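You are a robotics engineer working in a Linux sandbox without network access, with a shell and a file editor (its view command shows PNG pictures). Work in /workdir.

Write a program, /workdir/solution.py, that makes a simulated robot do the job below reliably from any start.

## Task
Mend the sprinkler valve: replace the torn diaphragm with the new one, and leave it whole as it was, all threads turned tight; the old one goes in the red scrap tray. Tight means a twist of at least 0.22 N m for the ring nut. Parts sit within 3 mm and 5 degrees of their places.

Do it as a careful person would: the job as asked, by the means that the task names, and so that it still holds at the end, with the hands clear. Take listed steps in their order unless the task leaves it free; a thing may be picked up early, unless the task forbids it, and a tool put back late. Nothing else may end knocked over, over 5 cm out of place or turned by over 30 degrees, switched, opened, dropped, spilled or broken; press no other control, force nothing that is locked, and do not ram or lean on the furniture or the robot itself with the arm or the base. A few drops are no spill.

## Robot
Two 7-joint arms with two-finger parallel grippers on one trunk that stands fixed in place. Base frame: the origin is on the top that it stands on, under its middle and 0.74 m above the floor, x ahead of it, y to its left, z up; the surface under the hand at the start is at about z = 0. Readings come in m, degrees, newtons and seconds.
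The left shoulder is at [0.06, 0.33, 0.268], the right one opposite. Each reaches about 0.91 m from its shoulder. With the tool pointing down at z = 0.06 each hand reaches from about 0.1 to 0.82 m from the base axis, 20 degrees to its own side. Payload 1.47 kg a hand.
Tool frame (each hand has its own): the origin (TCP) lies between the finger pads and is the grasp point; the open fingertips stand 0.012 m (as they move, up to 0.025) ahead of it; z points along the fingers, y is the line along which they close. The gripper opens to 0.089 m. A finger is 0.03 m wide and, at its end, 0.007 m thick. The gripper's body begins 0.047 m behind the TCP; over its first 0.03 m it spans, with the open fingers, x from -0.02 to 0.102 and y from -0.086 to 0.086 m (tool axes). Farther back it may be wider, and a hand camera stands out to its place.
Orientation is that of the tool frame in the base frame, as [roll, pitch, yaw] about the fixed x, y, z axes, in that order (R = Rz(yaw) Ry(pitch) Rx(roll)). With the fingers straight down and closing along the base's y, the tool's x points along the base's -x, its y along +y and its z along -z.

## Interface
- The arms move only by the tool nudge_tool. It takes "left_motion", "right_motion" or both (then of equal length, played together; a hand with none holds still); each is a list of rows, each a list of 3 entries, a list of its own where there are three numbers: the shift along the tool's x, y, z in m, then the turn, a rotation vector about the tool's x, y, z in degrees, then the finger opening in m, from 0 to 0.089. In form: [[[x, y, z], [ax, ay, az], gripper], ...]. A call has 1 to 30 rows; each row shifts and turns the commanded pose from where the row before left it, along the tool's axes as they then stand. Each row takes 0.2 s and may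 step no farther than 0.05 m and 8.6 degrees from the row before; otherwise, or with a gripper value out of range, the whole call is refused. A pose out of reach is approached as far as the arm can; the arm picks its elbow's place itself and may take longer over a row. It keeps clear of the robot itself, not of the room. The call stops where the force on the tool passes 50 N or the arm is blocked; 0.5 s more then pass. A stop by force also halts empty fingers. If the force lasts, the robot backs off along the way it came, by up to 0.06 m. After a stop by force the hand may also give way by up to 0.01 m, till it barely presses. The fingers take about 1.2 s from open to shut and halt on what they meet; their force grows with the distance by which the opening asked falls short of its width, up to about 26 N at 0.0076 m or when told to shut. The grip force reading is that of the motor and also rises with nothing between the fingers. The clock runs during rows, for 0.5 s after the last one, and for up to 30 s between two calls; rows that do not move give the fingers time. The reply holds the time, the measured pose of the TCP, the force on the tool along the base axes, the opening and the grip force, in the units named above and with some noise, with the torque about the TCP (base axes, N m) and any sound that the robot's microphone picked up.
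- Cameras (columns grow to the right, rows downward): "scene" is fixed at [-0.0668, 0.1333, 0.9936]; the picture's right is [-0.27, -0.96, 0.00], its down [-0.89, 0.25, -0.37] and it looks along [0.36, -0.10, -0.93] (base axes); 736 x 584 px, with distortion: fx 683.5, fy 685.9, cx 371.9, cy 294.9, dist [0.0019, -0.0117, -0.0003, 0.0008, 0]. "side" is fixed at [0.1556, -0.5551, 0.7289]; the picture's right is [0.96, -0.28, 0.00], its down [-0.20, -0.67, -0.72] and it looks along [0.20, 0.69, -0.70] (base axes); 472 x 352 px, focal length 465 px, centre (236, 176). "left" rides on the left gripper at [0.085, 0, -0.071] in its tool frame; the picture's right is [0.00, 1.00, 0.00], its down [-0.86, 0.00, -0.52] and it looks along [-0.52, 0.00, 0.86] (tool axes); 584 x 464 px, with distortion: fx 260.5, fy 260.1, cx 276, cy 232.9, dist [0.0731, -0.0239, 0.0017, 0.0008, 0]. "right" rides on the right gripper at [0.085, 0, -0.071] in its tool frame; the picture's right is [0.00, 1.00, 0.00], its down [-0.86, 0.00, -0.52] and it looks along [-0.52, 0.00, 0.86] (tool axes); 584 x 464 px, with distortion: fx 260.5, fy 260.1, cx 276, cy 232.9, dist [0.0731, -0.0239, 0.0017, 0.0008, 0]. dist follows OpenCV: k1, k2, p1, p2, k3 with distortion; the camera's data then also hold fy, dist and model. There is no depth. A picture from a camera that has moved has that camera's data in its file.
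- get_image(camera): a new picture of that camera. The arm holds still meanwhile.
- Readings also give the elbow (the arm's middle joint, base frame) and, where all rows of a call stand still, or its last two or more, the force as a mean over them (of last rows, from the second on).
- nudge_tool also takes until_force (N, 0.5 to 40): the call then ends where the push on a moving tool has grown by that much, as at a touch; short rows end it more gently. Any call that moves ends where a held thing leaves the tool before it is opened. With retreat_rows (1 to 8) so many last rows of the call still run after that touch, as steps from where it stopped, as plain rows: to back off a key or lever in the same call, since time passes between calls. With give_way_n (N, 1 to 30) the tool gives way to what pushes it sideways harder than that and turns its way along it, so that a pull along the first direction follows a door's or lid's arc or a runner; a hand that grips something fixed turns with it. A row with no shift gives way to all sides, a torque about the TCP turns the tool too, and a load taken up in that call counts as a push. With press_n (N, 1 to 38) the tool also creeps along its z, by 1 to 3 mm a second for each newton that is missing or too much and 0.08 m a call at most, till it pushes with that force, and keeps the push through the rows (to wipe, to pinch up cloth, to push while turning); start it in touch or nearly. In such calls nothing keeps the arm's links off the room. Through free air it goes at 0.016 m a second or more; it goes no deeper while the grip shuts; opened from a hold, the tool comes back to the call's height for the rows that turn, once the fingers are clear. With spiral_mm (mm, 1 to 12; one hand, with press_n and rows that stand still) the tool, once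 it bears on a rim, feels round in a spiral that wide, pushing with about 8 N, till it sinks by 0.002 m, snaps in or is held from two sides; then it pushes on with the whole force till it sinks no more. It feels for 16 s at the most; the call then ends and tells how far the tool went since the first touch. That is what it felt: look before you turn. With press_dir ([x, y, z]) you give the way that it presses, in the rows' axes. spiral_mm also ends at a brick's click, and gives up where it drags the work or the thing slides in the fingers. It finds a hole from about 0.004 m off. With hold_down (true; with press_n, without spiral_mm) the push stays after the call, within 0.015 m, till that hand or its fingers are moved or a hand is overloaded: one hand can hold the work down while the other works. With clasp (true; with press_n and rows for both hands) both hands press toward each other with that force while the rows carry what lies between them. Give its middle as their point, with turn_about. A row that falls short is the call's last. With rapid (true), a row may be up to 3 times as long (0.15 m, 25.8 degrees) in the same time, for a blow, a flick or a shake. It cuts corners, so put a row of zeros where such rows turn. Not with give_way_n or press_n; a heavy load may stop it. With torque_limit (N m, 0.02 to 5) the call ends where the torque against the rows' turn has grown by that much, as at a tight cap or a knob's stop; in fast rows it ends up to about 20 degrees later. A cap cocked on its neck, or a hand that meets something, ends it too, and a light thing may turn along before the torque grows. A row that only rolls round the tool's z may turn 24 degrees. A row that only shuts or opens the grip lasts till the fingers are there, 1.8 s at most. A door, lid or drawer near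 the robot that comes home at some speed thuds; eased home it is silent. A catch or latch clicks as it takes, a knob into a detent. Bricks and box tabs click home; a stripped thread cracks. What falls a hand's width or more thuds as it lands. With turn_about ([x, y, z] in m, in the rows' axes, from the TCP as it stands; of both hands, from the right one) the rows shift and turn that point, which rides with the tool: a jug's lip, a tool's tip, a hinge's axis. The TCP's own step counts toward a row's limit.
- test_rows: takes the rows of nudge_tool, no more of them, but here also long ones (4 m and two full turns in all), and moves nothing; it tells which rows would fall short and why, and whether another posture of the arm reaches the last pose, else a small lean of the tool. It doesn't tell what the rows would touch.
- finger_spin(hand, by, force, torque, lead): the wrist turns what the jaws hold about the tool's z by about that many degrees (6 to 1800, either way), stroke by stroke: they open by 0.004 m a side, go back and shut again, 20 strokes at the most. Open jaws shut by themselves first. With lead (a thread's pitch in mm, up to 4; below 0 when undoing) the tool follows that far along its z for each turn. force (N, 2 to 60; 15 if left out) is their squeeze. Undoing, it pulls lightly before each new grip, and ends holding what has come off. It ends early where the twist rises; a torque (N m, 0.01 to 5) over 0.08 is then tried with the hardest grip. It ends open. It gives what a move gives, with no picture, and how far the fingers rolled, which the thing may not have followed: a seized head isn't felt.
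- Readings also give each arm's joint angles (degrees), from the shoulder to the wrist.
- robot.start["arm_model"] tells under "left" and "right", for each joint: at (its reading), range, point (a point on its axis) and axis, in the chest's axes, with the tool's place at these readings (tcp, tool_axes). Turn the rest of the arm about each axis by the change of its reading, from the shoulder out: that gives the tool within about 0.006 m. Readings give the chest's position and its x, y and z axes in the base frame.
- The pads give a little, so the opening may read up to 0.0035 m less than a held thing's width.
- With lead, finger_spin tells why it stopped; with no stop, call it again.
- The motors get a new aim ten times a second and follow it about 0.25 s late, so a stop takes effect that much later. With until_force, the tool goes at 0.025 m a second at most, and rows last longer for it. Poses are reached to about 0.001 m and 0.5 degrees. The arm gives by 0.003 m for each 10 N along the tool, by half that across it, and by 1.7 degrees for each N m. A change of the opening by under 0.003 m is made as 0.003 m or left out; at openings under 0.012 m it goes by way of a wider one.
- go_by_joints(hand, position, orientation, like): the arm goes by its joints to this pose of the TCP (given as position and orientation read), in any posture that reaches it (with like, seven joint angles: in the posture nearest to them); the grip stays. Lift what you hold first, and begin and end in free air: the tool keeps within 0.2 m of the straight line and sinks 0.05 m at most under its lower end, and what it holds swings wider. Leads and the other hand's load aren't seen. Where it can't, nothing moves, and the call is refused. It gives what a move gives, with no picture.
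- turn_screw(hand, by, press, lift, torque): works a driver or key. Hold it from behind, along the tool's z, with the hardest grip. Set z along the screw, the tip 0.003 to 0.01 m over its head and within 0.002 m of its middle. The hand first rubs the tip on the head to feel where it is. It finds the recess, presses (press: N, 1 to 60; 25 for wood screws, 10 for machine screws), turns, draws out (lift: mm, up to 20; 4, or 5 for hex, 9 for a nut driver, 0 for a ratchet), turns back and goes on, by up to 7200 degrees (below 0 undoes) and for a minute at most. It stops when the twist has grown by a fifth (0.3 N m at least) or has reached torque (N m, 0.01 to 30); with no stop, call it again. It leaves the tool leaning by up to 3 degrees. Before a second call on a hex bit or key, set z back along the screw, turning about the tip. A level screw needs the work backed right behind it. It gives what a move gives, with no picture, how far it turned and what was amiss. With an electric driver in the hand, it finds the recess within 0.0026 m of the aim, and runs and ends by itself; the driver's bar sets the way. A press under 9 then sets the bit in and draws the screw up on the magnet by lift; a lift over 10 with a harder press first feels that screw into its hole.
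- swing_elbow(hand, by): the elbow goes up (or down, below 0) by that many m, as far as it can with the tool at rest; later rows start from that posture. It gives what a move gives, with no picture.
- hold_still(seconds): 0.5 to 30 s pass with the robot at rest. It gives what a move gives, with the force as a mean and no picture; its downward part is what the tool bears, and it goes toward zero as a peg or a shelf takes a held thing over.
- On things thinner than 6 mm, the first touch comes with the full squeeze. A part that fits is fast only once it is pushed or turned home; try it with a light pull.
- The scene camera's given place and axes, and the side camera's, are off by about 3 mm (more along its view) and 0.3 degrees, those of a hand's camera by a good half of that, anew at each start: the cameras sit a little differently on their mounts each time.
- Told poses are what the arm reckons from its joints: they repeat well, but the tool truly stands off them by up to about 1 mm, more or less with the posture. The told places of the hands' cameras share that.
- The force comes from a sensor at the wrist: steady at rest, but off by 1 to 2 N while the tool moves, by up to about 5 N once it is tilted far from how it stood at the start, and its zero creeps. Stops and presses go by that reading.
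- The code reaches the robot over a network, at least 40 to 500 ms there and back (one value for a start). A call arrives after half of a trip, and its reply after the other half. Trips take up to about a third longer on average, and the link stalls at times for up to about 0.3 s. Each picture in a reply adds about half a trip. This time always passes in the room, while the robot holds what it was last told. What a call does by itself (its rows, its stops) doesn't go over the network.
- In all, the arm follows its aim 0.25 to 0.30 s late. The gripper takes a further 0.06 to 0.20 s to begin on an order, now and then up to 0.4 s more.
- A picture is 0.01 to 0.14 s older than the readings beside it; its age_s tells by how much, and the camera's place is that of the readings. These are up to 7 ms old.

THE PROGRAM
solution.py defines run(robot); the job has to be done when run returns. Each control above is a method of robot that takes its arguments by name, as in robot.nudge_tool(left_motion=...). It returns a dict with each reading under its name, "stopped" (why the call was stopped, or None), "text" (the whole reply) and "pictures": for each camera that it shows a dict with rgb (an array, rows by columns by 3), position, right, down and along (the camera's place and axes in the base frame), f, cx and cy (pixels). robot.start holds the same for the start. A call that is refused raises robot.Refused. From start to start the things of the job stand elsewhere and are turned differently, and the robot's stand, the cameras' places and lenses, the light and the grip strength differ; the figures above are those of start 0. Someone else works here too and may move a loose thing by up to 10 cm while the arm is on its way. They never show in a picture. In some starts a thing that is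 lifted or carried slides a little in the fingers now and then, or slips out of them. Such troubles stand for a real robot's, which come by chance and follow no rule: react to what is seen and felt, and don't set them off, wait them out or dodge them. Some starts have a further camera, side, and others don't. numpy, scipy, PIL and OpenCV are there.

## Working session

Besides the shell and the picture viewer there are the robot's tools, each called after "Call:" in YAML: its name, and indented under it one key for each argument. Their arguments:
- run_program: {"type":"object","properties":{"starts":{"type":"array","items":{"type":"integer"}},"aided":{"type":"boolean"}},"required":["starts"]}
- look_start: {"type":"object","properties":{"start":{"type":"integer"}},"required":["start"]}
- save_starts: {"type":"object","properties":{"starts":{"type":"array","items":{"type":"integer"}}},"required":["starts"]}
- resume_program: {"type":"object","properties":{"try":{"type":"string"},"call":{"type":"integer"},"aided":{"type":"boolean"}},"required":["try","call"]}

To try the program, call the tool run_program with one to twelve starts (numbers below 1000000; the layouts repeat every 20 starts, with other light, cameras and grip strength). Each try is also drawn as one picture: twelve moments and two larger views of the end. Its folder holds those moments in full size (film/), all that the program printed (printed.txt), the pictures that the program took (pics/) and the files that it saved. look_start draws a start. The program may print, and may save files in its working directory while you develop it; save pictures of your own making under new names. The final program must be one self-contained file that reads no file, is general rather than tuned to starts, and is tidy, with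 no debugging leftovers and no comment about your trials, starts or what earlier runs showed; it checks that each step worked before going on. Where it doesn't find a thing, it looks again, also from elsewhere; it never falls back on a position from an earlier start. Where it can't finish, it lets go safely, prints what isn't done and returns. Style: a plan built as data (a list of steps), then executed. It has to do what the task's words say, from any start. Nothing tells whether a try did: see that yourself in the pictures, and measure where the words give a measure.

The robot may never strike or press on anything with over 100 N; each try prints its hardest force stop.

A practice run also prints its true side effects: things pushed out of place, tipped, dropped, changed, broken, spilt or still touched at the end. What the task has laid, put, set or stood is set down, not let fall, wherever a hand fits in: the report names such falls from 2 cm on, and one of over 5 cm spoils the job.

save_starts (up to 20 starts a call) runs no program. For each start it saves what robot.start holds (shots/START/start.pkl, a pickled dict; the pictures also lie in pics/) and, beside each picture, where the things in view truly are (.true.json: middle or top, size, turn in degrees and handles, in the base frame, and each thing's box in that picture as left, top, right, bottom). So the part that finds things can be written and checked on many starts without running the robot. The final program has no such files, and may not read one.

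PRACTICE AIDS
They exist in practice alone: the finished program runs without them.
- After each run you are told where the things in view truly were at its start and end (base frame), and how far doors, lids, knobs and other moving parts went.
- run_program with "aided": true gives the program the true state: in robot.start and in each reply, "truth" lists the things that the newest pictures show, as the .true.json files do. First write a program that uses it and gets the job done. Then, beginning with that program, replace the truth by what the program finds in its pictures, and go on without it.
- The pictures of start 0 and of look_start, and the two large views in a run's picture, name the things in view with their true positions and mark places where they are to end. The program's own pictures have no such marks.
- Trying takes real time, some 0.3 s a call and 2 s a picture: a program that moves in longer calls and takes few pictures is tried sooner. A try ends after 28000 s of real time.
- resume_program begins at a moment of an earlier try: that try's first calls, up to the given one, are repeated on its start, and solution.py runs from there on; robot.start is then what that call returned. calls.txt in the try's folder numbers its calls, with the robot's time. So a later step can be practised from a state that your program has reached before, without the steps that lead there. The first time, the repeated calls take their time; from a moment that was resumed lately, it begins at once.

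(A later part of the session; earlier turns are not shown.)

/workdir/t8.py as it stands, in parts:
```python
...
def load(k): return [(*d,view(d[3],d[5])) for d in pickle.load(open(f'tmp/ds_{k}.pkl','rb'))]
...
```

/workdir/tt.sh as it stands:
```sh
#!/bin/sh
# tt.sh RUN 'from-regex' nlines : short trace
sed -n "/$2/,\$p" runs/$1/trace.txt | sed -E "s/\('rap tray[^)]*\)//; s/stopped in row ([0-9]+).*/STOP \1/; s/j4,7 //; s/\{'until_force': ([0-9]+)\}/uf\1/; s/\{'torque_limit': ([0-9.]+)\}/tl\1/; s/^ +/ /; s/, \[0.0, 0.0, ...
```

View /workdir/tmp/m1.png

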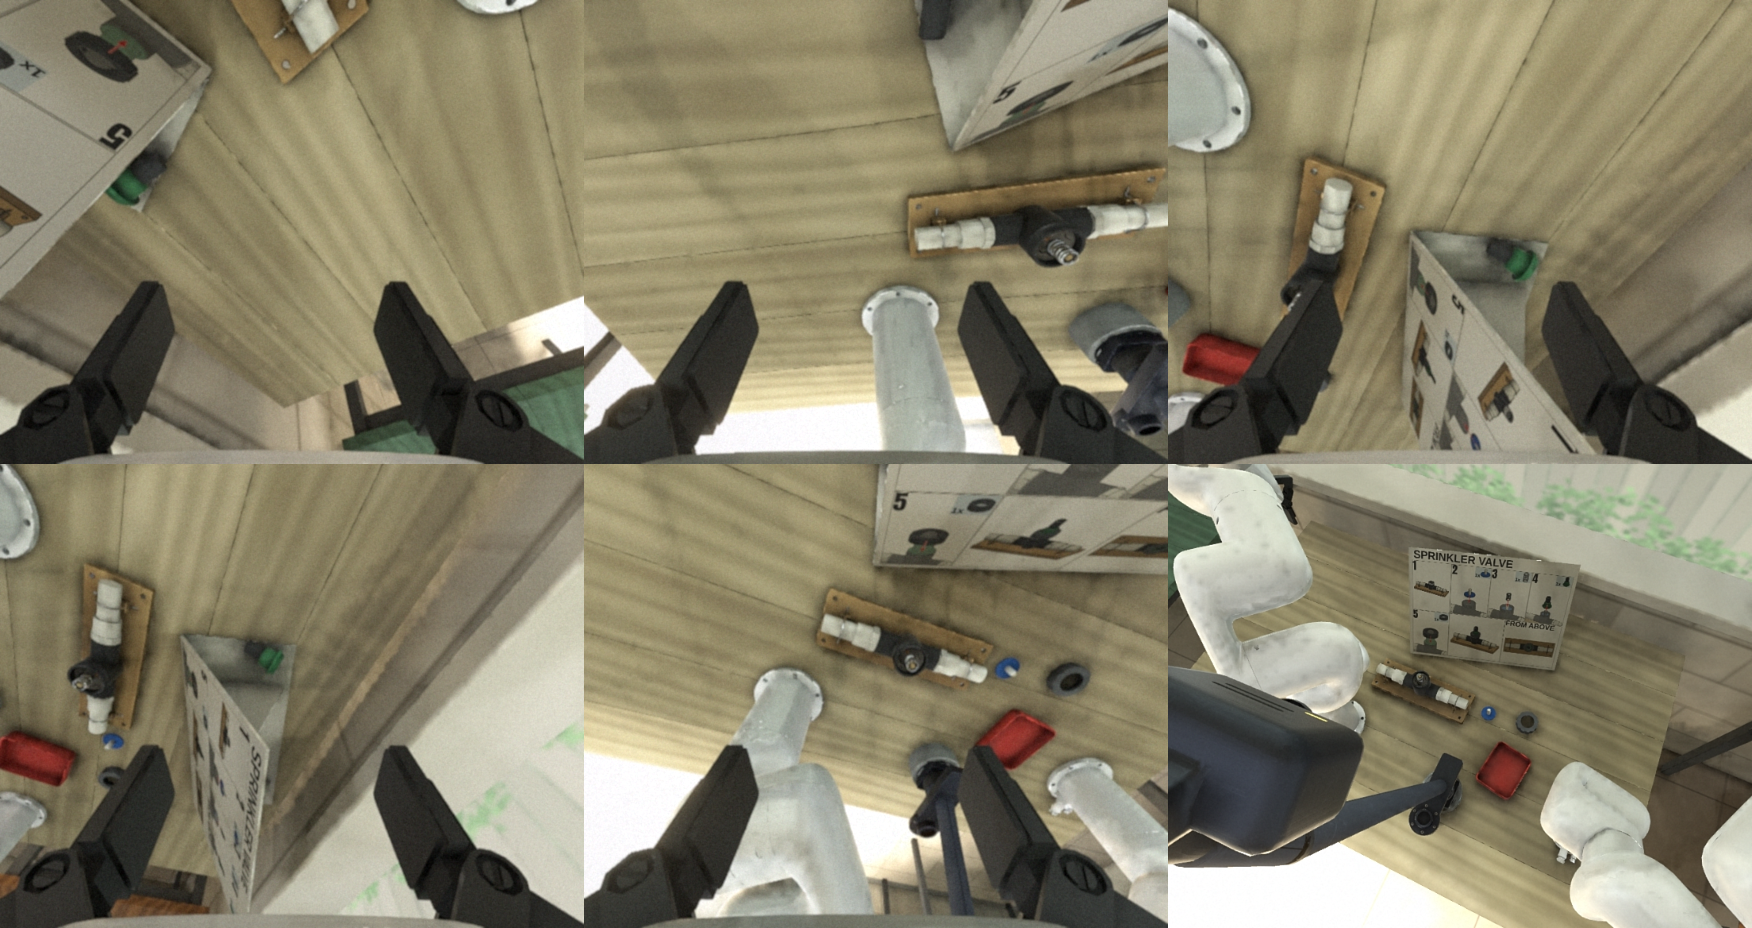

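```bash
cd /workdir && for d in runs/017_*; do echo $d $(grep -E "lower \(" $d/trace.txt | sed -E "s/.*gap ([-0-9.]+).*/\1/" | tr '\n' ' '); grep "centre_on_valve (" $d/trace.txt; done; ./tt.sh 017_start1 "STEP ('insert', 'new" 34; ./tt.sh 017_start3 "STEP ('scrap" 62 150
```

```text
runs/017_start0 -0.2 -0.1 -0.3 -0.3 0.1 -2.0 -0.3 4.3 4.6 5.0 5.5 4.9 5.0 0.1
    centre_on_valve ('left', [0.3303, 0.12, 0.0], 'cam', [0.3, 0.5, 0.0], [-149.0, 75.0])
runs/017_start1 0.0 0.1 -0.0 -0.5 -0.0 0.2 0.2 -0.1 0.3
    centre_on_valve ('left', [0.2301, 0.0202, 0.0], 'cam', [1.2, 1.6, 0.0], [-173.0, 51.0])
runs/017_start10 -3.2 0.0 0.3 0.2 -0.4 -2.3 0.3 -0.7
    centre_on_valve ('right', [0.2309, 0.1699, 0.0], 'cam', [2.2, -0.2, 0.0], [-41.0, 183.0])
runs/017_start12 -0.2 -0.3 -0.1 -0.1 0.0 0.3 0.1 0.1
    centre_on_valve ('right', [0.2306, 0.2208, 0.0], 'cam', [-0.1, -0.4, 0.0], [-62.0, 118.0])
runs/017_start17 -0.6 0.0 0.0 -0.1 -0.4 -0.1 -0.1 0.0 -0.2
    centre_on_valve ('left', [0.1799, 0.07, 0.0], 'cam', [1.2, 0.2, 0.0], [-108.0, 72.0])
runs/017_start3 -0.3 0.0 -0.1 -0.1 0.1 0.2 -0.1 0.2 -0.1
    centre_on_valve ('left', [0.23, 0.1195, 0.0], 'cam', [0.4, 1.0, 0.0], [-162.0, 62.0])
runs/017_start4 -0.3 -0.2 -0.1 -0.2 -0.7 0.4 -0.1 0.2 0.1
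    centre_on_valve ('left', [0.2311, 0.0694, 0.0], 'cam', [2.8, 1.4, 0.0], [-168.0, 56.0])
runs/017_start7 -0.5
    centre_on_valve ('left', [0.23, 0.1702, 0.0], 'cam', [2.1, 1.0, 0.0], [-179.0, -59.0])
STEP ('insert','new diaphragm') call 105 t 218.0
 #107 t221 l 5r  p[0.2907,-0.2511,0.1796] w0.0260 F[0.1,-0.1,-0.3] Tz-0.01 [78,-88]  
 #108 t224 l 12r  p[0.0891,-0.069,0.1785] w0.0260 F[0.1,0.1,-0.8] Tz0.00 [109,-133]  
 #109 t225 l 1r  p[0.089,-0.0694,0.1733] w0.0260 F[-0.1,-0.2,-0.2] Tz-0.02 [109,-133]  
 approach ('left',[0.089,-0.069,0.0352],-233,-147,-32)
 #110 pic left [('iaphragm',[0.081,-0.055,0.014],0),('e bonnet',[0.115,-0.136,0.032],0),('ring nut',[0.204,-0.172,0.01],0),]
 search blue [('1.04',[0.081,-0.055,0.0])]
 spot ('new diaphragm',True,[0.0811,-0.0548,0.0])
 #111 t232 l 30r uf6 p[0.0897,-0.0661,0.0599] w0.0260 F[0.0,-0.3,-0.3] Tz-0.01 [115,-131]  
 #112 t234 l 6r uf6 p[0.0897,-0.0663,0.0363] w0.0260 F[-0.4,-0.2,-0.4] Tz-0.03 [115,-131]  
 #113 pic left [('iaphragm',[0.081,-0.055,0.014],0),('e bonnet',[0.115,-0.136,0.032],0),('ring nut',[0.204,-0.172,0.01],0),]
 fit Q0.84 [0.0807,-0.0543,0.0] shift [-0.4,0.5,0.0]
 #114 t236 l 1r  p[0.0898,-0.0662,0.036] w0.0084 F[-0.5,-0.3,-0.3] Tz-0.05 [115,-131]  
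 #115 t238 l 6r  p[0.0898,-0.0662,0.0659] w0.0084 F[0.1,0.1,-0.6] Tz0.01 [115,-132]  
 #116 test left hand would fall short: row 4 (row 4: the arm would meet the robot's body; short by 0.069 m and 0.0 degrees; another posture of the arm reaches the last po
 #117 test left hand would fall short: row 5 (row 5: the arm would meet the robot's body; short by 0.069 m and 0.0 degrees; another posture of the arm reaches the last po
 #118 test left hand would fall short: row 4 (row 4: the arm would meet the robot's body; short by 0.143 m and 0.0 degrees; another posture of the arm reaches the last po
 #119 test left hand would fall short: row 4,5 (row 4: the arm would meet the robot's body; short by 0.123 m and 0.0 degrees; another posture of the arm reaches the last 
 #120 test left hand would fall short: row 3,4 (row 3: the arm would meet the robot's body; short by 0.048 m and 26.0 degrees; another posture of the arm reaches the last
 #121 test left hand would fall short: row 4,5 (row 4: the arm would meet the robot's body; short by 0.109 m and 0.0 degrees; another posture of the arm reaches the last 
 #122 test left hand would fall short: row 2,3 (row 2: the arm is stretched; short by 0.051 m and 5.0 degrees; no clear posture reaches the last pose from here; it does w
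 #123 test left hand would fall short: row 3,4 (row 3: the arm is stretched; short by 0.041 m and 0.0 degrees; no clear posture reaches the last pose from here; it does w
 #125 t242 l 3r  p[0.0898,-0.066,0.1115] w0.0084 F[-0.3,-0.3,-0.8] Tz-0.04 [114,-132]  
 #126 t246 l 15r  p[0.4188,-0.1916,0.1123] w0.0084 F[-0.3,-0.3,-0.1] Tz0.02 [100,-74]  
 #127 t248 l 3r  p[0.4185,-0.1919,0.0559] w0.0084 F[-0.5,-0.4,0.3] Tz0.03 [101,-74]  ['the left wrist leant on something,up to 10 N']
 approach ('left',[0.4184,-0.1913,0.036],-117,-61,-32.0)
 #128 t251 l 13r uf4 p[0.4186,-0.1916,0.036] w0.0084 F[-0.2,-0.9,0.6] Tz0.02 [101,-75] STOP 13
 lower ('gap -0.0','xy err',[0.2,-0.3],'foot',[-7.0,-0.0,38.1])
 #129 t253 l 1r  p[0.4186,-0.1916,0.0359] w0.0264 F[-0.1,-0.4,0.0] Tz0.01 [101,-75]  
 #130 t254 l 3r  p[0.4188,-0.1911,0.0811] w0.0264 F[-0.2,-0.3,-0.3] Tz0.01 [101,-74]  
 #131 pic left [('iaphragm',[0.412,-0.205,0.014],0),('e spring',[0.268,-0.16,0.013],0),('e bonnet',[0.115,-0.136,0.032],0),('ring nut',[0.204,-0.172,0.01],0),('iaphragm',
 search blue [('1.03',[0.412,-0.207,0.0])]
 spot ('new diaphragm',True,[0.4117,-0.2066,0.0])
insert new diaphragm: it has to be taken anew,straight and by the main hand; trying again
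STEP ('scrap','torn diaphragm') call 87 t 170.2
 #89 t172 l 4r  p[0.2316,-0.0589,0.1426] w0.0314 F[-0.2,0.0,0.0] Tz-0.01 [134,-38]  
 #90 t174 l 8r  p[0.2304,0.1196,0.1426] w0.0255 F[-0.2,0.3,0.1] Tz-0.01 [162,-123]  
 #91 t175 l 1r  p[0.2297,0.1193,0.1361] w0.0255 F[-0.1,0.2,0.3] Tz0.00 [163,-122]  
 approach ('left',[0.23,0.1195,0.1089],-162,-111,0.0)
 #92 t178 l 10r uf6 p[0.2297,0.1198,0.1088] w0.0255 F[-0.2,0.1,0.2] Tz0.00 [165,-123]  
 #93 t179 l 1r  p[0.2297,0.1198,0.1088] w0.0085 F[-0.1,0.4,0.2] Tz0.01 [165,-123]  
 #94 t181 l 6r  p[0.2299,0.1198,0.1394] w0.0085 F[0.3,0.3,0.1] Tz-0.01 [162,-123]  
 #96 t182 l 1r  p[0.2299,0.1197,0.1425] w0.0085 F[0.0,0.2,-0.1] Tz0.00 [162,-123]  
 #97 t186 l 21r  p[0.1293,0.0901,0.1426] w0.0085 F[-0.1,0.2,0.1] Tz-0.02 [161,34]  
 #98 t188 l 2r  p[0.1295,0.0904,0.1125] w0.0085 F[0.0,0.3,0.1] Tz0.00 [164,33]  
 approach ('left',[0.1293,0.0905,0.0428],3,77,0.0)
 #99 pic left [('iaphragm',[0.126,-0.197,0.014],0),('e spring',[0.233,-0.06,0.013],0),('e bonnet',[0.321,-0.196,0.032],0),('ring nut',[0.233,-0.128,0.
 search red [('0.84',[0.126,0.087,0.0]),('0.56',[0.114,0.078,0.0]),('0.54',[0.117,0.098,0.0])]
 spot ('tray',True,[0.1258,0.0867,0.0])
 #100 t191 l 2r  p[0.1261,0.0869,0.0824] w0.0085 F[-0.2,0.5,0.2] Tz0.01 [166,36]  
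 #101 t196 l 23r uf4 p[0.126,0.0867,0.0427] w0.0085 F[-0.4,0.0,1.0] Tz0.00 [170,50] STOP 23
 lower ('gap -0.1','xy err',[0.1,0.0],'foot',[-0.1,-0.0,38.8])
 #102 pic left [('iaphragm',[0.126,-0.197,0.014],0),('e bonnet',[0.321,-0.196,0.032],0),('ring nut',[0.233,-0.128,0.01],0),('iaphragm',[0.126,0.087,0.
 #103 t198 l 1r  p[0.126,0.0867,0.0427] w0.0259 F[0.0,0.2,0.2] Tz0.00 [170,50]  
 #104 t199 l 3r  p[0.1263,0.0861,0.0878] w0.0259 F[-0.1,0.3,0.2] Tz-0.01 [168,50]  
 #105 pic left [('iaphragm',[0.126,-0.197,0.014],0),('e spring',[0.233,-0.06,0.013],0),('e bonnet',[0.321,-0.196,0.032],0),('ring nut',[0.233,-0.128,0
 fit Q0.82 [0.1267,0.0863,0.004] shift [1.0,-0.4,0.0]
STEP ('insert','new diaphragm') call 105 t 198.9
 #106 test left hand would fall short: row 2,3 (row 2: the arm would meet the other arm; short by 0.023 m and 1.0 degrees; no clear posture reaches th
 #107 test left hand would fall short: row 3,4 (row 3: the arm would meet the other arm; short by 0.018 m and 0.0 degrees; no clear posture reaches th
 #108 test left hand would fall short: row 2,3 (row 2: the arm would meet the other arm; short by 0.023 m and 2.0 degrees; no clear posture reaches th
 #109 test left hand would fall short: row 3,4 (row 3: the arm would meet the other arm; short by 0.018 m and 0.0 degrees; no clear posture reaches th
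 #110 test left hand would fall short: row 2,3 (row 2: the arm would meet the other arm; short by 0.023 m and 4.0 degrees; no clear posture reaches th
 #111 test left hand would fall short: row 3,4 (row 3: the arm would meet the other arm; short by 0.018 m and 0.0 degrees; no clear posture reaches th
 #112 test left hand would fall short: row 2,3 (row 2: the arm would meet the other arm; short by 0.023 m and 5.0 degrees; no clear posture reaches th
 #113 test left hand would fall short: row 3,4 (row 3: the arm would meet the other arm; short by 0.018 m and 0.0 degrees; no clear posture reaches th
 #114 test left hand would fall short: row 2,3 (row 2: the arm would meet the other arm; short by 0.024 m and 6.0 degrees; no clear posture reaches th
 #115 test left hand would fall short: row 3,4 (row 3: the arm would meet the other arm; short by 0.018 m and 0.0 degrees; no clear posture reaches th
 #116 test left hand would fall short: row 2,3 (row 2: the arm would meet the other arm; short by 0.028 m and 0.0 degrees; no clear posture reaches th
 #117 test left hand would fall short: row 3,4 (row 3: the arm would meet the other arm; short by 0.018 m and 0.0 degrees; no clear posture reaches th
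 #118 test left hand would fall short: row 2,3 (row 2: the arm would meet the other arm; short by 0.05 m and 3.0 degrees; no clear posture reaches the
 #119 test left hand would fall short: row 3,4 (row 3: the arm would meet the other arm; short by 0.026 m and 0.0 degrees; no clear posture reaches th
 #120 test left hand would fall short: row 2,3 (row 2: the arm would meet the other arm; short by 0.041 m and 4.0 degrees; no clear posture reaches th
 #121 test left hand would fall short: row 3,4 (row 3: the arm would meet the other arm; short by 0.032 m and 0.0 degrees; no clear posture reaches th
 #122 test left hand would fall short: row 2,3 (row 2: the arm would meet the other arm; short by 0.054 m and 9.0 degrees; no clear posture reaches th
 #123 test left hand would fall short: row 3,4 (row 3: the arm would meet the other arm; short by 0.044 m and 0.0 degrees; no clear posture reaches th
 #124 test left hand would fall short: row 3,4 (row 3: the arm would meet the other arm; short by 0.097 m and 67.0 degrees; no clear posture reaches t
 #125 test left hand would fall short: row 4,5 (row 4: the arm would meet the other arm; short by 0.027 m and 0.0 degrees; no clear posture reaches th
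 #126 test left hand would fall short: row 3,4 (row 3: the arm would meet the other arm; short by 0.031 m and 23.0 degrees; no clear posture reaches t
 #127 test left hand would fall short: row 4,5 (row 4: the arm would meet the other arm; short by 0.023 m and 0.0 degrees; no clear posture reaches th
 #128 test left hand would fall short: row 3,4 (row 3: the arm would meet the other arm; short by 0.046 m and 36.0 degrees; no clear posture reaches t
 #129 test left hand would fall short: row 4,5 (row 4: the arm would meet the other arm; short by 0.044 m and 0.0 degrees; no clear posture reaches th
 #130 test left hand would fall short: row 3,4 (row 3: the arm would meet the other arm; short by 0.052 m and 44.0 degrees; no clear posture reaches t
 #131 test left hand would fall short: row 4,5 (row 4: the arm would meet the other arm; short by 0.042 m and 0.0 degrees; no clear posture reaches th
 #133 t203 l 9r  p[0.1359,-0.1958,0.087] w0.0259 F[-0.2,0.6,0.0] Tz0.04 [109,84]  
 #134 t204 l 1r  p[0.136,-0.1954,0.0879] w0.0259 F[-0.1,0.8,0.0] Tz0.06 [109,83]  
 approach ('left',[0.1356,-0.1947,0.0374],3,84,20)
 #135 pic left [('iaphragm',[0.126,-0.197,0.014],0),('e bonnet',[0.321,-0.196,0.032],0),('ring nut',[0.233,-0.128,0.01],0),]
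 search blue [('0.99',[0.128,-0.198,0.0])]
 spot ('new diaphragm',True,[0.1276,-0.1977,0.0])
 #136 t208 l 14r uf6 p[0.1362,-0.1974,0.0379] w0.0259 F[-0.2,0.9,0.2] Tz0.07 [110,84]  
 #137 pic left [('iaphragm',[0.126,-0.197,0.014],0),('e bonnet',[0.321,-0.196,0.032],0),('ring nut',[0.233,-0.128,0.01],0),]
 fit Q0.67 [0.1284,-0.1977,0.0] shift [0.8,-0.0,0.0]
 #138 t210 l 1r  p[0.1361,-0.1974,0.0379] w0.0081 F[-0.2,1.0,0.1] Tz0.08 [110,84]  
 #139 t211 l 6r  p[0.1366,-0.1973,0.0677] w0.0081 F[-0.1,0.8,0.0] Tz0.05 [109,83]  
 #141 t213 l 3r  p[0.1363,-0.1972,0.1207] w0.0081 F[0.0,0.7,-0.2] Tz0.04 [108,82]  
```

View /workdir/runs/017_start1/film.png

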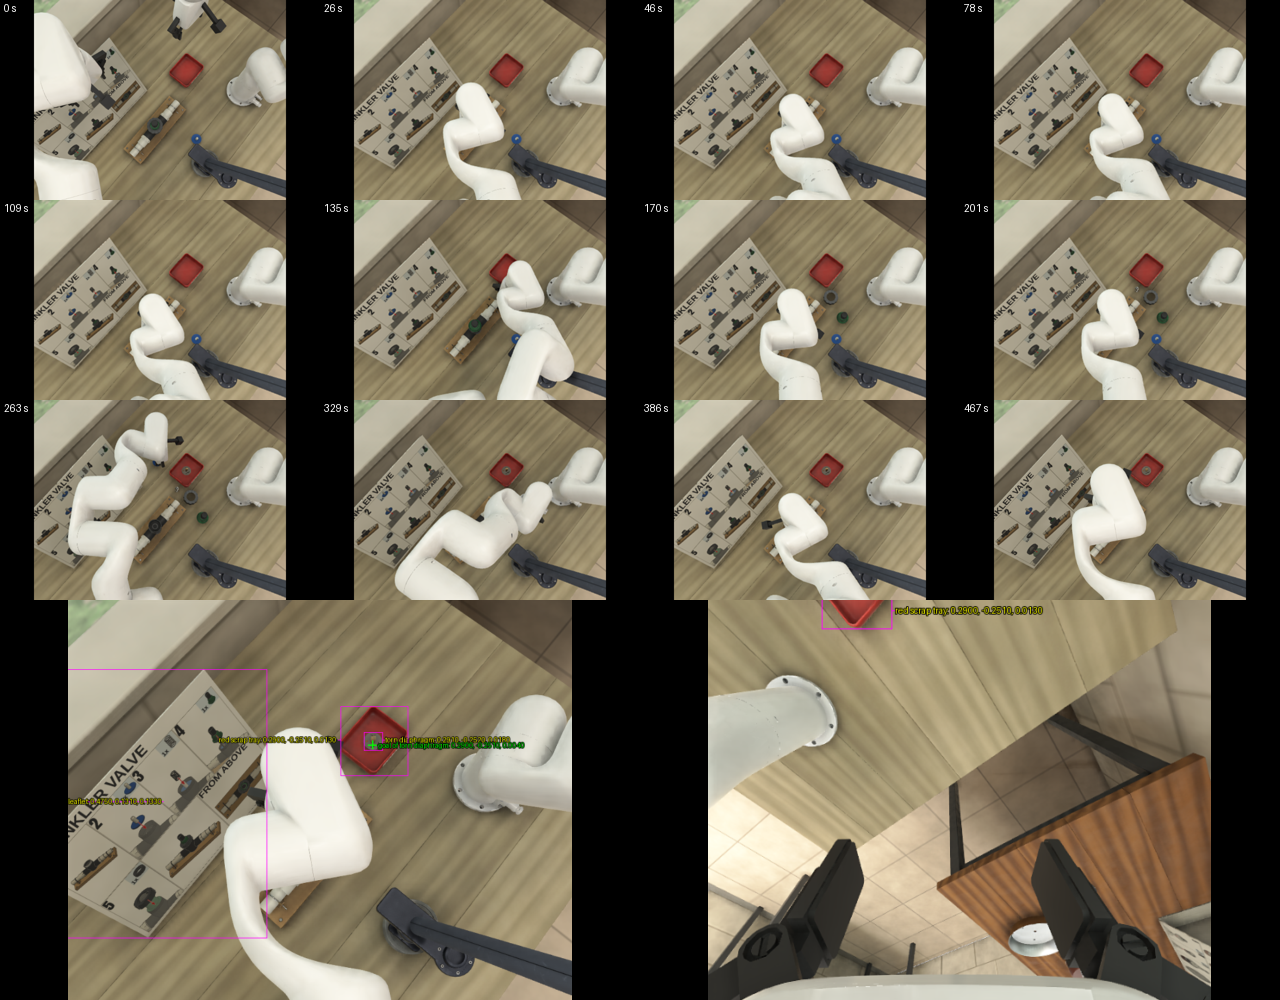

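```bash
cd /workdir && grep -n -B2 -A3 "leant\|\['" runs/017_start3/trace.txt runs/017_start4/trace.txt runs/017_start17/trace.txt runs/017_start12/trace.txt runs/017_start10/trace.txt| grep -v "test \|pic " | cut -c1-260 | grep -A2 -B2 leant | head -20; python3 - <<'E'
import pickle,numpy as np
s=pickle.load(open('shots/0/start.pkl','rb'))
for k,v in s['arm_model']['left'].items(): print(k,v)
print(s['arm_model'].keys(), s['left_elbow'], s['left_position'])
E
./tt.sh 017_start17 "STEP ('insert', 'new" 400 130 | grep -v " test " | head -50; grep -c " test " runs/017_*/trace.txt
```

```text
runs/017_start3/trace.txt-174-      #143 t216 l 3r  p[0.4247, -0.199, 0.0594] w0.0081 F[-0.1, 0.6, 0.2] Tz0.05 j4,7 [59, 61]  
runs/017_start3/trace.txt-175-    approach ('left', [0.4243, -0.1996, 0.0379], 3, 58, 20.0)
runs/017_start3/trace.txt:176:      #144 t219 l 14r {'until_force': 4} p[0.4237, -0.1989, 0.0491] w0.0081 F[0.0, 0.7, 0.1] Tz0.05 j4,7 [59, 61] stopped in row 9 (left hand): the force on the tool changed by as much as w ['the left forearm leant on something, u
runs/017_start3/trace.txt:177:      #145 t221 l 9r {'until_force': 4} p[0.4235, -0.1994, 0.038] w0.0081 F[-0.4, 0.8, 1.3] Tz0.05 j4,7 [59, 61] stopped in row 9 (left hand): the force on the tool changed by as much as w ['the left forearm leant on something, up
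runs/017_start3/trace.txt-178-    lower ('gap 0.1', 'xy err', [-0.8, 0.2], 'foot', [5.1, -0.0, 38.5])
runs/017_start3/trace.txt-179-      #146 t222 l 1r  p[0.4235, -0.1994, 0.0379] w0.0259 F[0.0, 0.8, 0.2] Tz0.05 j4,7 [59, 61]  
at [66.0, -38.56, -26.18, 120.51, -15.95, 94.84, -136.33]
range [[-175.0, 175.0], [-116.0, 118.0], [-175.0, 175.0], [-3.0, 181.0], [-175.0, 175.0], [-95.0, 178.0], [-175.0, 175.0]]
point [[0.06, 0.33, 0.0], [0.06, 0.33, 0.0], [-0.0143, 0.4969, 0.2291], [0.0218, 0.4726, 0.2585], [0.2793, 0.2573, 0.3619], [0.2793, 0.2573, 0.3619], [0.3343, 0.2048, 0.2649]]
axis [[0.0, 0.0, -1.0], [0.9135, 0.4068, 0.0], [0.2536, -0.5695, -0.7819], [0.6795, 0.6802, -0.2751], [-0.7219, 0.6867, -0.0851], [0.6893, 0.7245, -0.0013], [0.0004, 0.0014, 1.0]]
slides [False, False, False, False, False, False, False]
tcp [0.3342, 0.2046, 0.1151]
tool_axes [[-1.0, -0.0016, 0.0004], [-0.0016, 1.0, -0.0014], [-0.0004, -0.0014, -1.0]]
dict_keys(['left', 'right']) [0.0219, 0.4729, 0.527] [0.3341, 0.2049, 0.3831]
STEP ('insert','new diaphragm') call 105 t 219.2
 #120 t231 l 26r  p[0.0681,-0.2017,0.0871] w0.0258 F[0.1,0.2,-0.2] Tz0.00 [126,-109]  
 #121 t232 l 1r  p[0.0681,-0.2017,0.087] w0.0258 F[0.0,0.1,0.0] Tz0.00 [126,-109]  
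 approach ('left',[0.0681,-0.2012,0.0374],-243,-154,20)
 #122 pic left [('iaphragm',[0.061,-0.209,0.014],0),('e spring',[0.189,-0.108,0.013],0),('e bonnet',[0.377,0.52,0.032],0),('ring n
 search blue [('0.95',[0.06,-0.209,0.0])]
 spot ('new diaphragm',True,[0.0601,-0.2086,0.0])
insert new diaphragm: it is not where it was; trying again
 #138 t239 l 1r  p[0.0562,-0.201,0.087] w0.0258 F[-0.1,-0.1,0.0] Tz0.00 [126,-104]  
 #139 t240 l 1r  p[0.0557,-0.2014,0.0873] w0.0258 F[-0.1,0.2,0.1] Tz0.01 [126,-104]  
 approach ('left',[0.0559,-0.2012,0.0374],-240,-150,20)
 #140 pic left [('iaphragm',[0.061,-0.209,0.014],0),('e spring',[0.189,-0.108,0.013],0),('e bonnet',[0.377,0.52,0.032],0),('ring n
 search blue [('0.95',[0.06,-0.208,0.0])]
 spot ('new diaphragm',True,[0.0598,-0.2081,0.0])
 #141 t244 l 14r uf6 p[0.0558,-0.2006,0.0378] w0.0258 F[0.1,-0.1,0.1] Tz0.00 [124,-96]  
 #142 pic left [('iaphragm',[0.061,-0.209,0.014],0),('e bonnet',[0.377,0.52,0.032],0),('ring nut',[0.136,-0.144,0.01],0),('iaphrag
 fit Q0.58 [0.0597,-0.2079,0.0] shift [-0.1,0.2,0.0]
 #143 t247 l 1r  p[0.0558,-0.2006,0.0377] w0.0084 F[0.0,0.1,0.1] Tz0.00 [124,-96]  
 #144 t249 l 6r  p[0.0555,-0.2009,0.0674] w0.0084 F[-0.1,-0.1,0.0] Tz0.00 [125,-102]  
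 #283 t301 l 1r  p[0.0557,-0.2002,0.0844] w0.0084 F[-0.2,0.1,-0.1] Tz-0.01 [126,-104]  
 #284 t304 l 13r  p[0.2444,-0.1035,0.0842] w0.0084 F[-0.2,0.4,-0.1] Tz-0.02 [123,-54]  
 #285 t305 l 1r  p[0.2444,-0.1048,0.0614] w0.0084 F[-0.2,0.5,0.2] Tz-0.03 [123,-51]  
 approach ('left',[0.2441,-0.1035,0.0377],-156,-89,20.0)
 #286 t309 l 15r uf4 p[0.2436,-0.1035,0.0373] w0.0084 F[-0.3,0.4,0.7] Tz-0.01 [123,-48] STOP 15
 lower ('gap -0.4','xy err',[-0.5,0.0],'foot',[4.7,-0.0,38.3])
 #287 t311 l 1r  p[0.2437,-0.1035,0.0373] w0.0258 F[0.0,0.2,0.1] Tz-0.01 [124,-48]  
 #288 t312 l 3r  p[0.2435,-0.104,0.0823] w0.0258 F[-0.3,0.3,0.1] Tz-0.02 [123,-54]  
 #289 pic left [('iaphragm',[0.253,-0.1,0.014],0),('e spring',[0.189,-0.108,0.013],0),('e bonnet',[0.377,0.52,0.032],0),('ring nut
 search blue [('0.89',[0.251,-0.1,0.0])]
 spot ('new diaphragm',True,[0.2515,-0.1004,0.0])
insert new diaphragm: it has to be taken anew,straight and by the main hand; trying again
 #291 t314 l 1r  p[0.2438,-0.1037,0.0891] w0.0258 F[0.0,0.3,0.1] Tz-0.01 [123,-55]  
 #292 t316 l 3r  p[0.252,-0.1004,0.0887] w0.0258 F[0.3,0.0,-0.1] Tz0.00 [126,-79]  
 #293 t317 l 1r  p[0.2516,-0.1004,0.0891] w0.0258 F[0.0,0.1,0.2] Tz0.00 [126,-79]  
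 approach ('left',[0.2515,-0.1004,0.0389],-156,-90,0)
 #294 pic left [('iaphragm',[0.253,-0.1,0.014],0),('e spring',[0.189,-0.108,0.013],0),('e bonnet',[0.377,0.52,0.032],0),('ring nut
 search blue [('0.99',[0.251,-0.101,0.0])]
 spot ('new diaphragm',True,[0.2515,-0.1006,0.0])
 #295 t321 l 14r uf6 p[0.2512,-0.1005,0.0385] w0.0258 F[-0.1,0.1,0.0] Tz0.00 [128,-74]  
 #296 pic left [('iaphragm',[0.253,-0.1,0.014],0),('e spring',[0.189,-0.108,0.013],0),('e bonnet',[0.377,0.52,0.032],0),('ring nut
 fit Q0.62 [0.2514,-0.1009,0.0] shift [-0.1,-0.3,0.0]
 #297 t324 l 1r  p[0.2513,-0.1006,0.0387] w0.0084 F[-0.1,0.1,0.1] Tz0.00 [128,-74]  
 #298 t326 l 6r  p[0.251,-0.1002,0.0686] w0.0084 F[-0.3,0.0,0.2] Tz-0.01 [128,-77]  
 #300 t328 l 4r  p[0.251,-0.1006,0.1429] w0.0084 F[0.0,0.2,-0.2] Tz0.00 [124,-84]  
 #301 t330 l 6r  p[0.1798,0.0697,0.1426] w0.0084 F[0.0,0.1,0.0] Tz0.01 [159,-63]  
 #302 t331 l 1r  p[0.1799,0.07,0.136] w0.0084 F[0.0,0.0,0.1] Tz0.01 [160,-63]  
 approach ('left',[0.1798,0.0698,0.1087],-108,-43,0.0)
 #303 t335 l 17r uf4 p[0.1804,0.0692,0.1086] w0.0084 F[-0.1,0.2,0.7] Tz0.00 [162,-62] STOP 17
 lower ('gap -0.1','xy err',[0.6,-0.6],'foot',[-0.2,0.0,38.7])
 #304 t337 l 1r  p[0.1804,0.0692,0.1085] w0.0258 F[0.0,0.2,0.2] Tz0.00 [162,-62]  
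runs/017_start0/trace.txt:0
runs/017_start1/trace.txt:8
runs/017_start10/trace.txt:0
runs/017_start12/trace.txt:1
runs/017_start17/trace.txt:164
runs/017_start3/trace.txt:26
runs/017_start4/trace.txt:1
runs/017_start7/trace.txt:0
```

```bash
cd /workdir
grep " test " runs/017_start17/trace.txt | sed -E 's/.*\(row [0-9]+: //; s/short by.*degrees;//' | cut -c1-90 | sort | uniq -c; grep -n "STOP\|stopped" runs/017_start0/trace.txt | head -0; grep -h "slip\|left the\|leaves" runs/017_start0/calls.txt | head -3; sed -n '162,163p' runs/017_start0/calls.txt | cut -c1-400; grep -n "finger_spin\|'by'" runs/017_start*/trace.txt | cut -c1-420
```

```text
      1 the arm would meet the other arm;  another posture of the arm reaches the las
     29 the arm would meet the other arm;  another posture of the arm reaches the last p
     10 the arm would meet the other arm;  another posture of the arm reaches the last pose
    102 the arm would meet the other arm;  another posture of the arm reaches the last pose)
      3 the arm would meet the other arm;  no clear posture reaches the last pose from h
      4 the arm would meet the other arm;  no clear posture reaches the last pose from here
      3 the arm would meet the other arm;  no clear posture reaches the last pose from here; i
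      1 the arm would meet the other arm;  no clear posture reaches the last pose from here; it 
      1 the arm would meet the other arm;  no clear posture reaches the last pose from here; it d
     10 the arm would meet the other arm;  no clear posture reaches the last pose from here; it do
162 284.0 s nudge_tool
163 284.1 s test_rows
runs/017_start0/trace.txt:389:      #320 t584 l 0r {'hand': 'left', 'by': 60, 'force': 25, 'lead': 3.0, 'torque': 0.4} p[0.3302, 0.1196, 0.0973] w0.0728 F[0.2, 0.4, -0.2] Tz-0.01 j4,7 [153, -7] the twist at the wrist rose to the torque asked for ['fingers rolled: 1.0', 'strokes: 2']
runs/017_start1/trace.txt:279:      #226 t462 l 0r {'hand': 'left', 'by': 60, 'force': 25, 'lead': 3.0, 'torque': 0.4} p[0.2302, 0.0191, 0.0983] w0.0728 F[0.1, -0.2, -0.1] Tz0.00 j4,7 [150, -30] the twist at the wrist rose to the torque asked for ['fingers rolled: 1.0', 'strokes: 2']
runs/017_start10/trace.txt:272:      #221 t477 r 0r {'hand': 'right', 'by': 60, 'force': 25, 'lead': 3.0, 'torque': 0.4} p[0.2307, 0.1696, 0.0985] w0.0732 F[-0.4, 0.0, 0.1] Tz0.00 j4,7 [111, 34] the twist at the wrist rose to the torque asked for ['fingers rolled: 1.0', 'strokes: 2']
runs/017_start12/trace.txt:255:      #209 t407 r 0r {'hand': 'right', 'by': 60, 'force': 25, 'lead': 3.0, 'torque': 0.4} p[0.2296, 0.2204, 0.0976] w0.0728 F[0.0, 0.1, 0.3] Tz0.00 j4,7 [99, 66] the twist at the wrist rose to the torque asked for ['fingers rolled: 0.0', 'strokes: 2']
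runs/017_start17/trace.txt:447:      #387 t531 l 0r {'hand': 'left', 'by': 60, 'force': 25, 'lead': 3.0, 'torque': 0.4} p[0.1805, 0.0695, 0.0972] w0.0741 F[0.1, 0.3, 0.1] Tz0.01 j4,7 [162, 20] the twist at the wrist rose to the torque asked for ['fingers rolled: 1.0', 'strokes: 2']
runs/017_start3/trace.txt:300:      #248 t428 l 0r {'hand': 'left', 'by': 60, 'force': 25, 'lead': 3.0, 'torque': 0.4} p[0.2301, 0.1194, 0.0975] w0.0740 F[-0.1, 0.1, 0.3] Tz0.01 j4,7 [165, -29] the twist at the wrist rose to the torque asked for ['fingers rolled: 1.0', 'strokes: 2']
runs/017_start4/trace.txt:278:      #227 t452 l 0r {'hand': 'left', 'by': 60, 'force': 25, 'lead': 3.0, 'torque': 0.4} p[0.2307, 0.0695, 0.0973] w0.0738 F[-0.1, 0.2, 0.2] Tz0.00 j4,7 [155, 34] the twist at the wrist rose to the torque asked for ['fingers rolled: 6.0', 'strokes: 2']
```

```bash
cd /workdir && ./tt.sh 017_start12 "STEP ('screw_on" 80 140 | tail -34; ./tt.sh 017_start10 "STEP ('unscrew" 40 140
```

```text
 #183 t329 r 1r  p[0.2307,0.2202,0.1065] w0.0748 F[-0.1,0.0,0.2] Tz0.02 [99,149]  
 #184 t332 r 10r tl1.0 p[0.2312,0.2202,0.1069] w0.0748 F[0.5,0.4,0.2] Tz0.01 [97,-16]  
 #185 t334 r 1r  p[0.2306,0.22,0.1069] w0.0589 F[-1.6,-4.1,1.7] Tz0.00 [97,-16]  
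 #186 t339 r 23r tl0.25 p[0.23,0.2211,0.1054] w0.0589 F[-3.1,0.4,2.3] Tz0.07 [99,149]  
 #187 t340 r 1r  p[0.2314,0.2207,0.1042] w0.0748 F[0.1,0.1,0.2] Tz0.02 [100,149]  
 #188 t343 r 10r tl1.0 p[0.2313,0.2208,0.1037] w0.0748 F[0.2,0.3,-0.2] Tz0.00 [97,-16]  
 #189 t345 r 1r  p[0.2304,0.2203,0.1039] w0.0589 F[-2.5,-1.0,0.9] Tz0.00 [97,-16]  
 #190 t350 r 23r tl0.25 p[0.2303,0.221,0.1024] w0.0589 F[-2.6,0.8,0.3] Tz0.06 [100,150]  
 #191 t351 r 1r  p[0.2314,0.221,0.1045] w0.0748 F[-0.1,0.2,0.0] Tz0.02 [100,150]  
 #192 t354 r 10r tl1.0 p[0.2318,0.2207,0.1044] w0.0748 F[0.8,0.1,-0.2] Tz0.03 [97,-16]  
 #193 t356 r 1r  p[0.2302,0.2207,0.1043] w0.0589 F[-2.3,-1.4,0.4] Tz-0.01 [97,-16]  
 #194 t361 r 23r tl0.25 p[0.2307,0.2206,0.1028] w0.0589 F[-2.5,-2.0,2.3] Tz0.07 [100,150]  
 #195 t362 r 1r  p[0.2308,0.2206,0.1016] w0.0748 F[0.1,0.0,0.6] Tz0.02 [100,149]  
 #196 t365 r 10r tl1.0 p[0.2316,0.2204,0.1021] w0.0748 F[0.1,0.5,0.0] Tz0.01 [97,-16]  
 #197 t367 r 1r  p[0.2306,0.2202,0.1022] w0.0589 F[-2.0,-1.3,0.8] Tz-0.01 [97,-15]  
 #198 t372 r 23r tl0.25 p[0.2301,0.221,0.1007] w0.0589 F[-2.6,1.0,1.7] Tz0.06 [100,150]  
 #199 t373 r 1r  p[0.2315,0.2204,0.0997] w0.0748 F[-0.1,0.3,0.1] Tz0.01 [99,150]  
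 #200 t376 r 10r tl1.0 p[0.2311,0.2207,0.0995] w0.0748 F[-0.1,0.1,0.4] Tz0.00 [97,-15]  
 #201 t378 r 1r  p[0.2306,0.2206,0.0996] w0.0589 F[-2.3,-1.5,1.0] Tz0.01 [97,-15]  
 #202 t384 r 23r tl0.25 p[0.2305,0.221,0.0977] w0.0589 F[-3.4,-2.7,2.4] Tz0.06 [100,150]  
 #203 t385 r 1r  p[0.2305,0.221,0.0976] w0.0748 F[0.0,0.2,0.4] Tz0.01 [100,150]  
 #204 t388 r 10r tl1.0 p[0.231,0.2206,0.0972] w0.0748 F[0.0,0.3,0.1] Tz0.02 [98,-16]  
 #205 t390 r 1r  p[0.2306,0.2203,0.0973] w0.0589 F[-2.2,-1.2,0.6] Tz0.02 [98,-16]  
 #206 t392 r 23r tl0.25 p[0.2304,0.2214,0.0971] w0.0589 F[-2.1,3.5,0.2] Tz-0.43 [98,31] STOP 8
 #207 t394 r 1r  p[0.2304,0.2214,0.0971] w0.0748 F[0.1,0.3,0.5] Tz0.00 [98,31]  
 #208 t395 r 3r tl1.0 p[0.2293,0.2206,0.0975] w0.0748 F[0.2,0.1,0.3] Tz0.02 [99,66]  
 #209 t407 r 0r {'hand': 'right','by': 60,'force': 25,'lead': 3.0,'torque': 0.4} p[0.2296,0.2204,0.0976] w0.0728 F[0.0,0.1,0.3] Tz0.00 [99,6
STEP ('withdraw',None) call 209 t 407.2
 #210 t408 r 1r  p[0.2297,0.2204,0.0977] w0.0800 F[0.1,0.0,0.4] Tz0.01 [99,66]  
 #211 t410 r 5r  p[0.2302,0.22,0.183] w0.0800 F[0.0,0.0,0.1] Tz0.00 [94,62]  
 #212 pic right [('iaphragm',[0.23,0.22,0.084],0),('e bonnet',[0.23,0.221,0.107],0),('ring nut',[0.23,0.22,0.082],0),('iaphragm',[0.291,-0.0
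 fit Q0.75 [0.2303,0.221,0.0] shift [-0.3,0.2,0.0]
 #213 t411 r 4r  p[0.2298,0.2202,0.3] w0.0800 F[0.2,0.3,0.5] Tz0.02 [79,58]  
The valve is mended and tight,and the torn diaphragm is in the scrap tray.
STEP ('unscrew','ring nut') call 20 t 46.9
 #21 t48 r 2r tl1.0 p[0.2308,0.17,0.098] w0.0749 F[-0.2,0.1,0.2] Tz-0.01 [113,115]  
 #22 t51 r 1r  p[0.2307,0.17,0.098] w0.0587 F[-0.4,0.0,0.3] Tz-0.01 [113,115]  
 #23 t58 r 28r tl1.5 p[0.2307,0.1699,0.0996] w0.0587 F[-1.6,-2.6,-2.2] Tz-0.03 [112,-96]  
 #24 t60 r 5r uf6 p[0.2307,0.17,0.0996] w0.0587 F[-1.8,-3.6,-1.5] Tz-0.03 [112,-96] STOP 5
 #25 t61 r 1r uf20 p[0.2307,0.17,0.0996] w0.0587 F[-3.3,-7.3,-0.4] Tz-0.04 [112,-96]  
 #26 t64 r 1r  p[0.2307,0.1697,0.0985] w0.0749 F[-0.1,0.2,0.0] Tz0.00 [113,-96]  
 #27 t67 r 12r tl1.0 p[0.2314,0.1711,0.099] w0.0749 F[-0.4,0.3,0.1] Tz-0.01 [113,114]  
 #28 t69 r 1r  p[0.2309,0.1701,0.0988] w0.0587 F[-2.4,-1.6,0.7] Tz-0.04 [113,114]  
 #29 t76 r 28r tl1.5 p[0.231,0.17,0.1004] w0.0587 F[-0.4,-2.9,-2.6] Tz-0.05 [112,-96]  
 #30 t78 r 5r uf6 p[0.231,0.17,0.1004] w0.0587 F[-0.1,-2.7,-2.6] Tz0.02 [112,-96] STOP 5
 #31 t79 r 1r uf20 p[0.231,0.17,0.1004] w0.0587 F[0.0,-5.4,-1.3] Tz0.03 [112,-96]  
 #32 t81 r 1r  p[0.231,0.17,0.1003] w0.0749 F[-0.1,0.2,0.1] Tz0.00 [112,-96]  
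 #33 t84 r 12r tl1.0 p[0.2313,0.1701,0.1004] w0.0749 F[-0.5,0.2,0.2] Tz0.00 [113,114]  
 #34 t87 r 1r  p[0.2305,0.1705,0.1003] w0.0587 F[-2.5,-1.8,1.0] Tz-0.01 [113,114]  
 #35 t93 r 28r tl1.5 p[0.2314,0.1699,0.1017] w0.0587 F[-0.5,-3.0,-1.6] Tz-0.05 [112,-97]  
 #36 t95 r 5r uf6 p[0.2314,0.1699,0.1017] w0.0587 F[0.1,-2.6,-1.9] Tz0.02 [113,-97] STOP 4
 #37 t96 r 1r uf20 p[0.2314,0.1699,0.1016] w0.0587 F[0.1,-5.2,-0.9] Tz0.03 [113,-97]  
 #38 t98 r 1r  p[0.2314,0.17,0.1017] w0.0749 F[-0.4,0.0,0.1] Tz-0.01 [113,-97]  
 #39 t101 r 12r tl1.0 p[0.2314,0.1707,0.1016] w0.0749 F[-0.6,0.3,0.4] Tz0.00 [113,114]  
 #40 t104 r 1r  p[0.2306,0.1702,0.1015] w0.0587 F[-2.6,-1.3,0.6] Tz0.01 [113,114]  
 #41 t110 r 28r tl1.5 p[0.2313,0.1701,0.1029] w0.0587 F[-0.1,-2.5,-4.4] Tz-0.06 [112,-96]  
 #42 t112 r 5r uf6 p[0.2313,0.1701,0.1029] w0.0587 F[0.0,-3.7,-3.3] Tz0.01 [112,-96] STOP 5
 #43 t113 r 1r uf20 p[0.2313,0.1701,0.1029] w0.0587 F[0.1,-6.2,-2.2] Tz0.03 [112,-96]  
 #44 t115 r 1r  p[0.2313,0.1702,0.103] w0.0749 F[-0.5,-0.1,0.4] Tz-0.01 [112,-96]  
 #45 t118 r 12r tl1.0 p[0.2313,0.1704,0.1026] w0.0749 F[-0.5,-0.4,-0.5] Tz-0.01 [113,114]  
 #46 t120 r 1r  p[0.2309,0.1701,0.1036] w0.0587 F[-2.1,-4.8,4.1] Tz-0.01 [113,114]  
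 #47 t128 r 28r tl1.5 p[0.231,0.1713,0.1058] w0.0587 F[-0.1,0.1,-0.5] Tz-0.01 [112,-97]  
 #48 t130 r 5r uf6 p[0.2312,0.1713,0.1095] w0.0587 F[-0.3,0.2,-0.4] Tz-0.01 [112,-97]  
 #49 t133 r 6r uf6 p[0.2308,0.1711,0.1218] w0.0587 F[-0.2,0.1,0.0] Tz-0.02 [112,-98]  
STEP ('set_aside','ring nut') call 49 t 132.6
 #51 t134 r 4r  p[0.2314,0.1704,0.1812] w0.0587 F[-0.5,0.0,-0.3] Tz-0.01 [108,-101]  
 #52 t137 r 10r  p[0.3408,-0.1598,0.184] w0.0587 F[0.3,0.6,-0.3] Tz-0.01 [148,-144]  
 #53 t140 r 6r  p[0.3401,-0.1594,0.0458] w0.0587 F[-0.3,0.2,-0.3] Tz-0.02 [158,-137]  
 approach ('right',[0.34,-0.16,0.0263],166,135,0.0)
 #54 t143 r 13r uf4 p[0.341,-0.1585,0.0231] w0.0587 F[0.1,0.2,0.4] Tz0.00 [158,-135] STOP 13
 lower ('gap -3.2','xy err',[1.0,1.5],'foot',[0.0,0.0,26.3])
 #55 t145 r 1r  p[0.3401,-0.1589,0.0234] w0.0749 F[-0.2,-0.2,0.0] Tz0.00 [158,-135]  
 #56 t146 r 3r  p[0.3399,-0.1587,0.0686] w0.0749 F[0.1,0.2,0.1] Tz-0.02 [157,-141]  
 #57 pic right [('iaphragm',[0.089,-0.048,0.014],0),('e bonnet',[0.23,0.17,0.107],0),('ring nut',[0.34,-0.158,0.01],0),]
```

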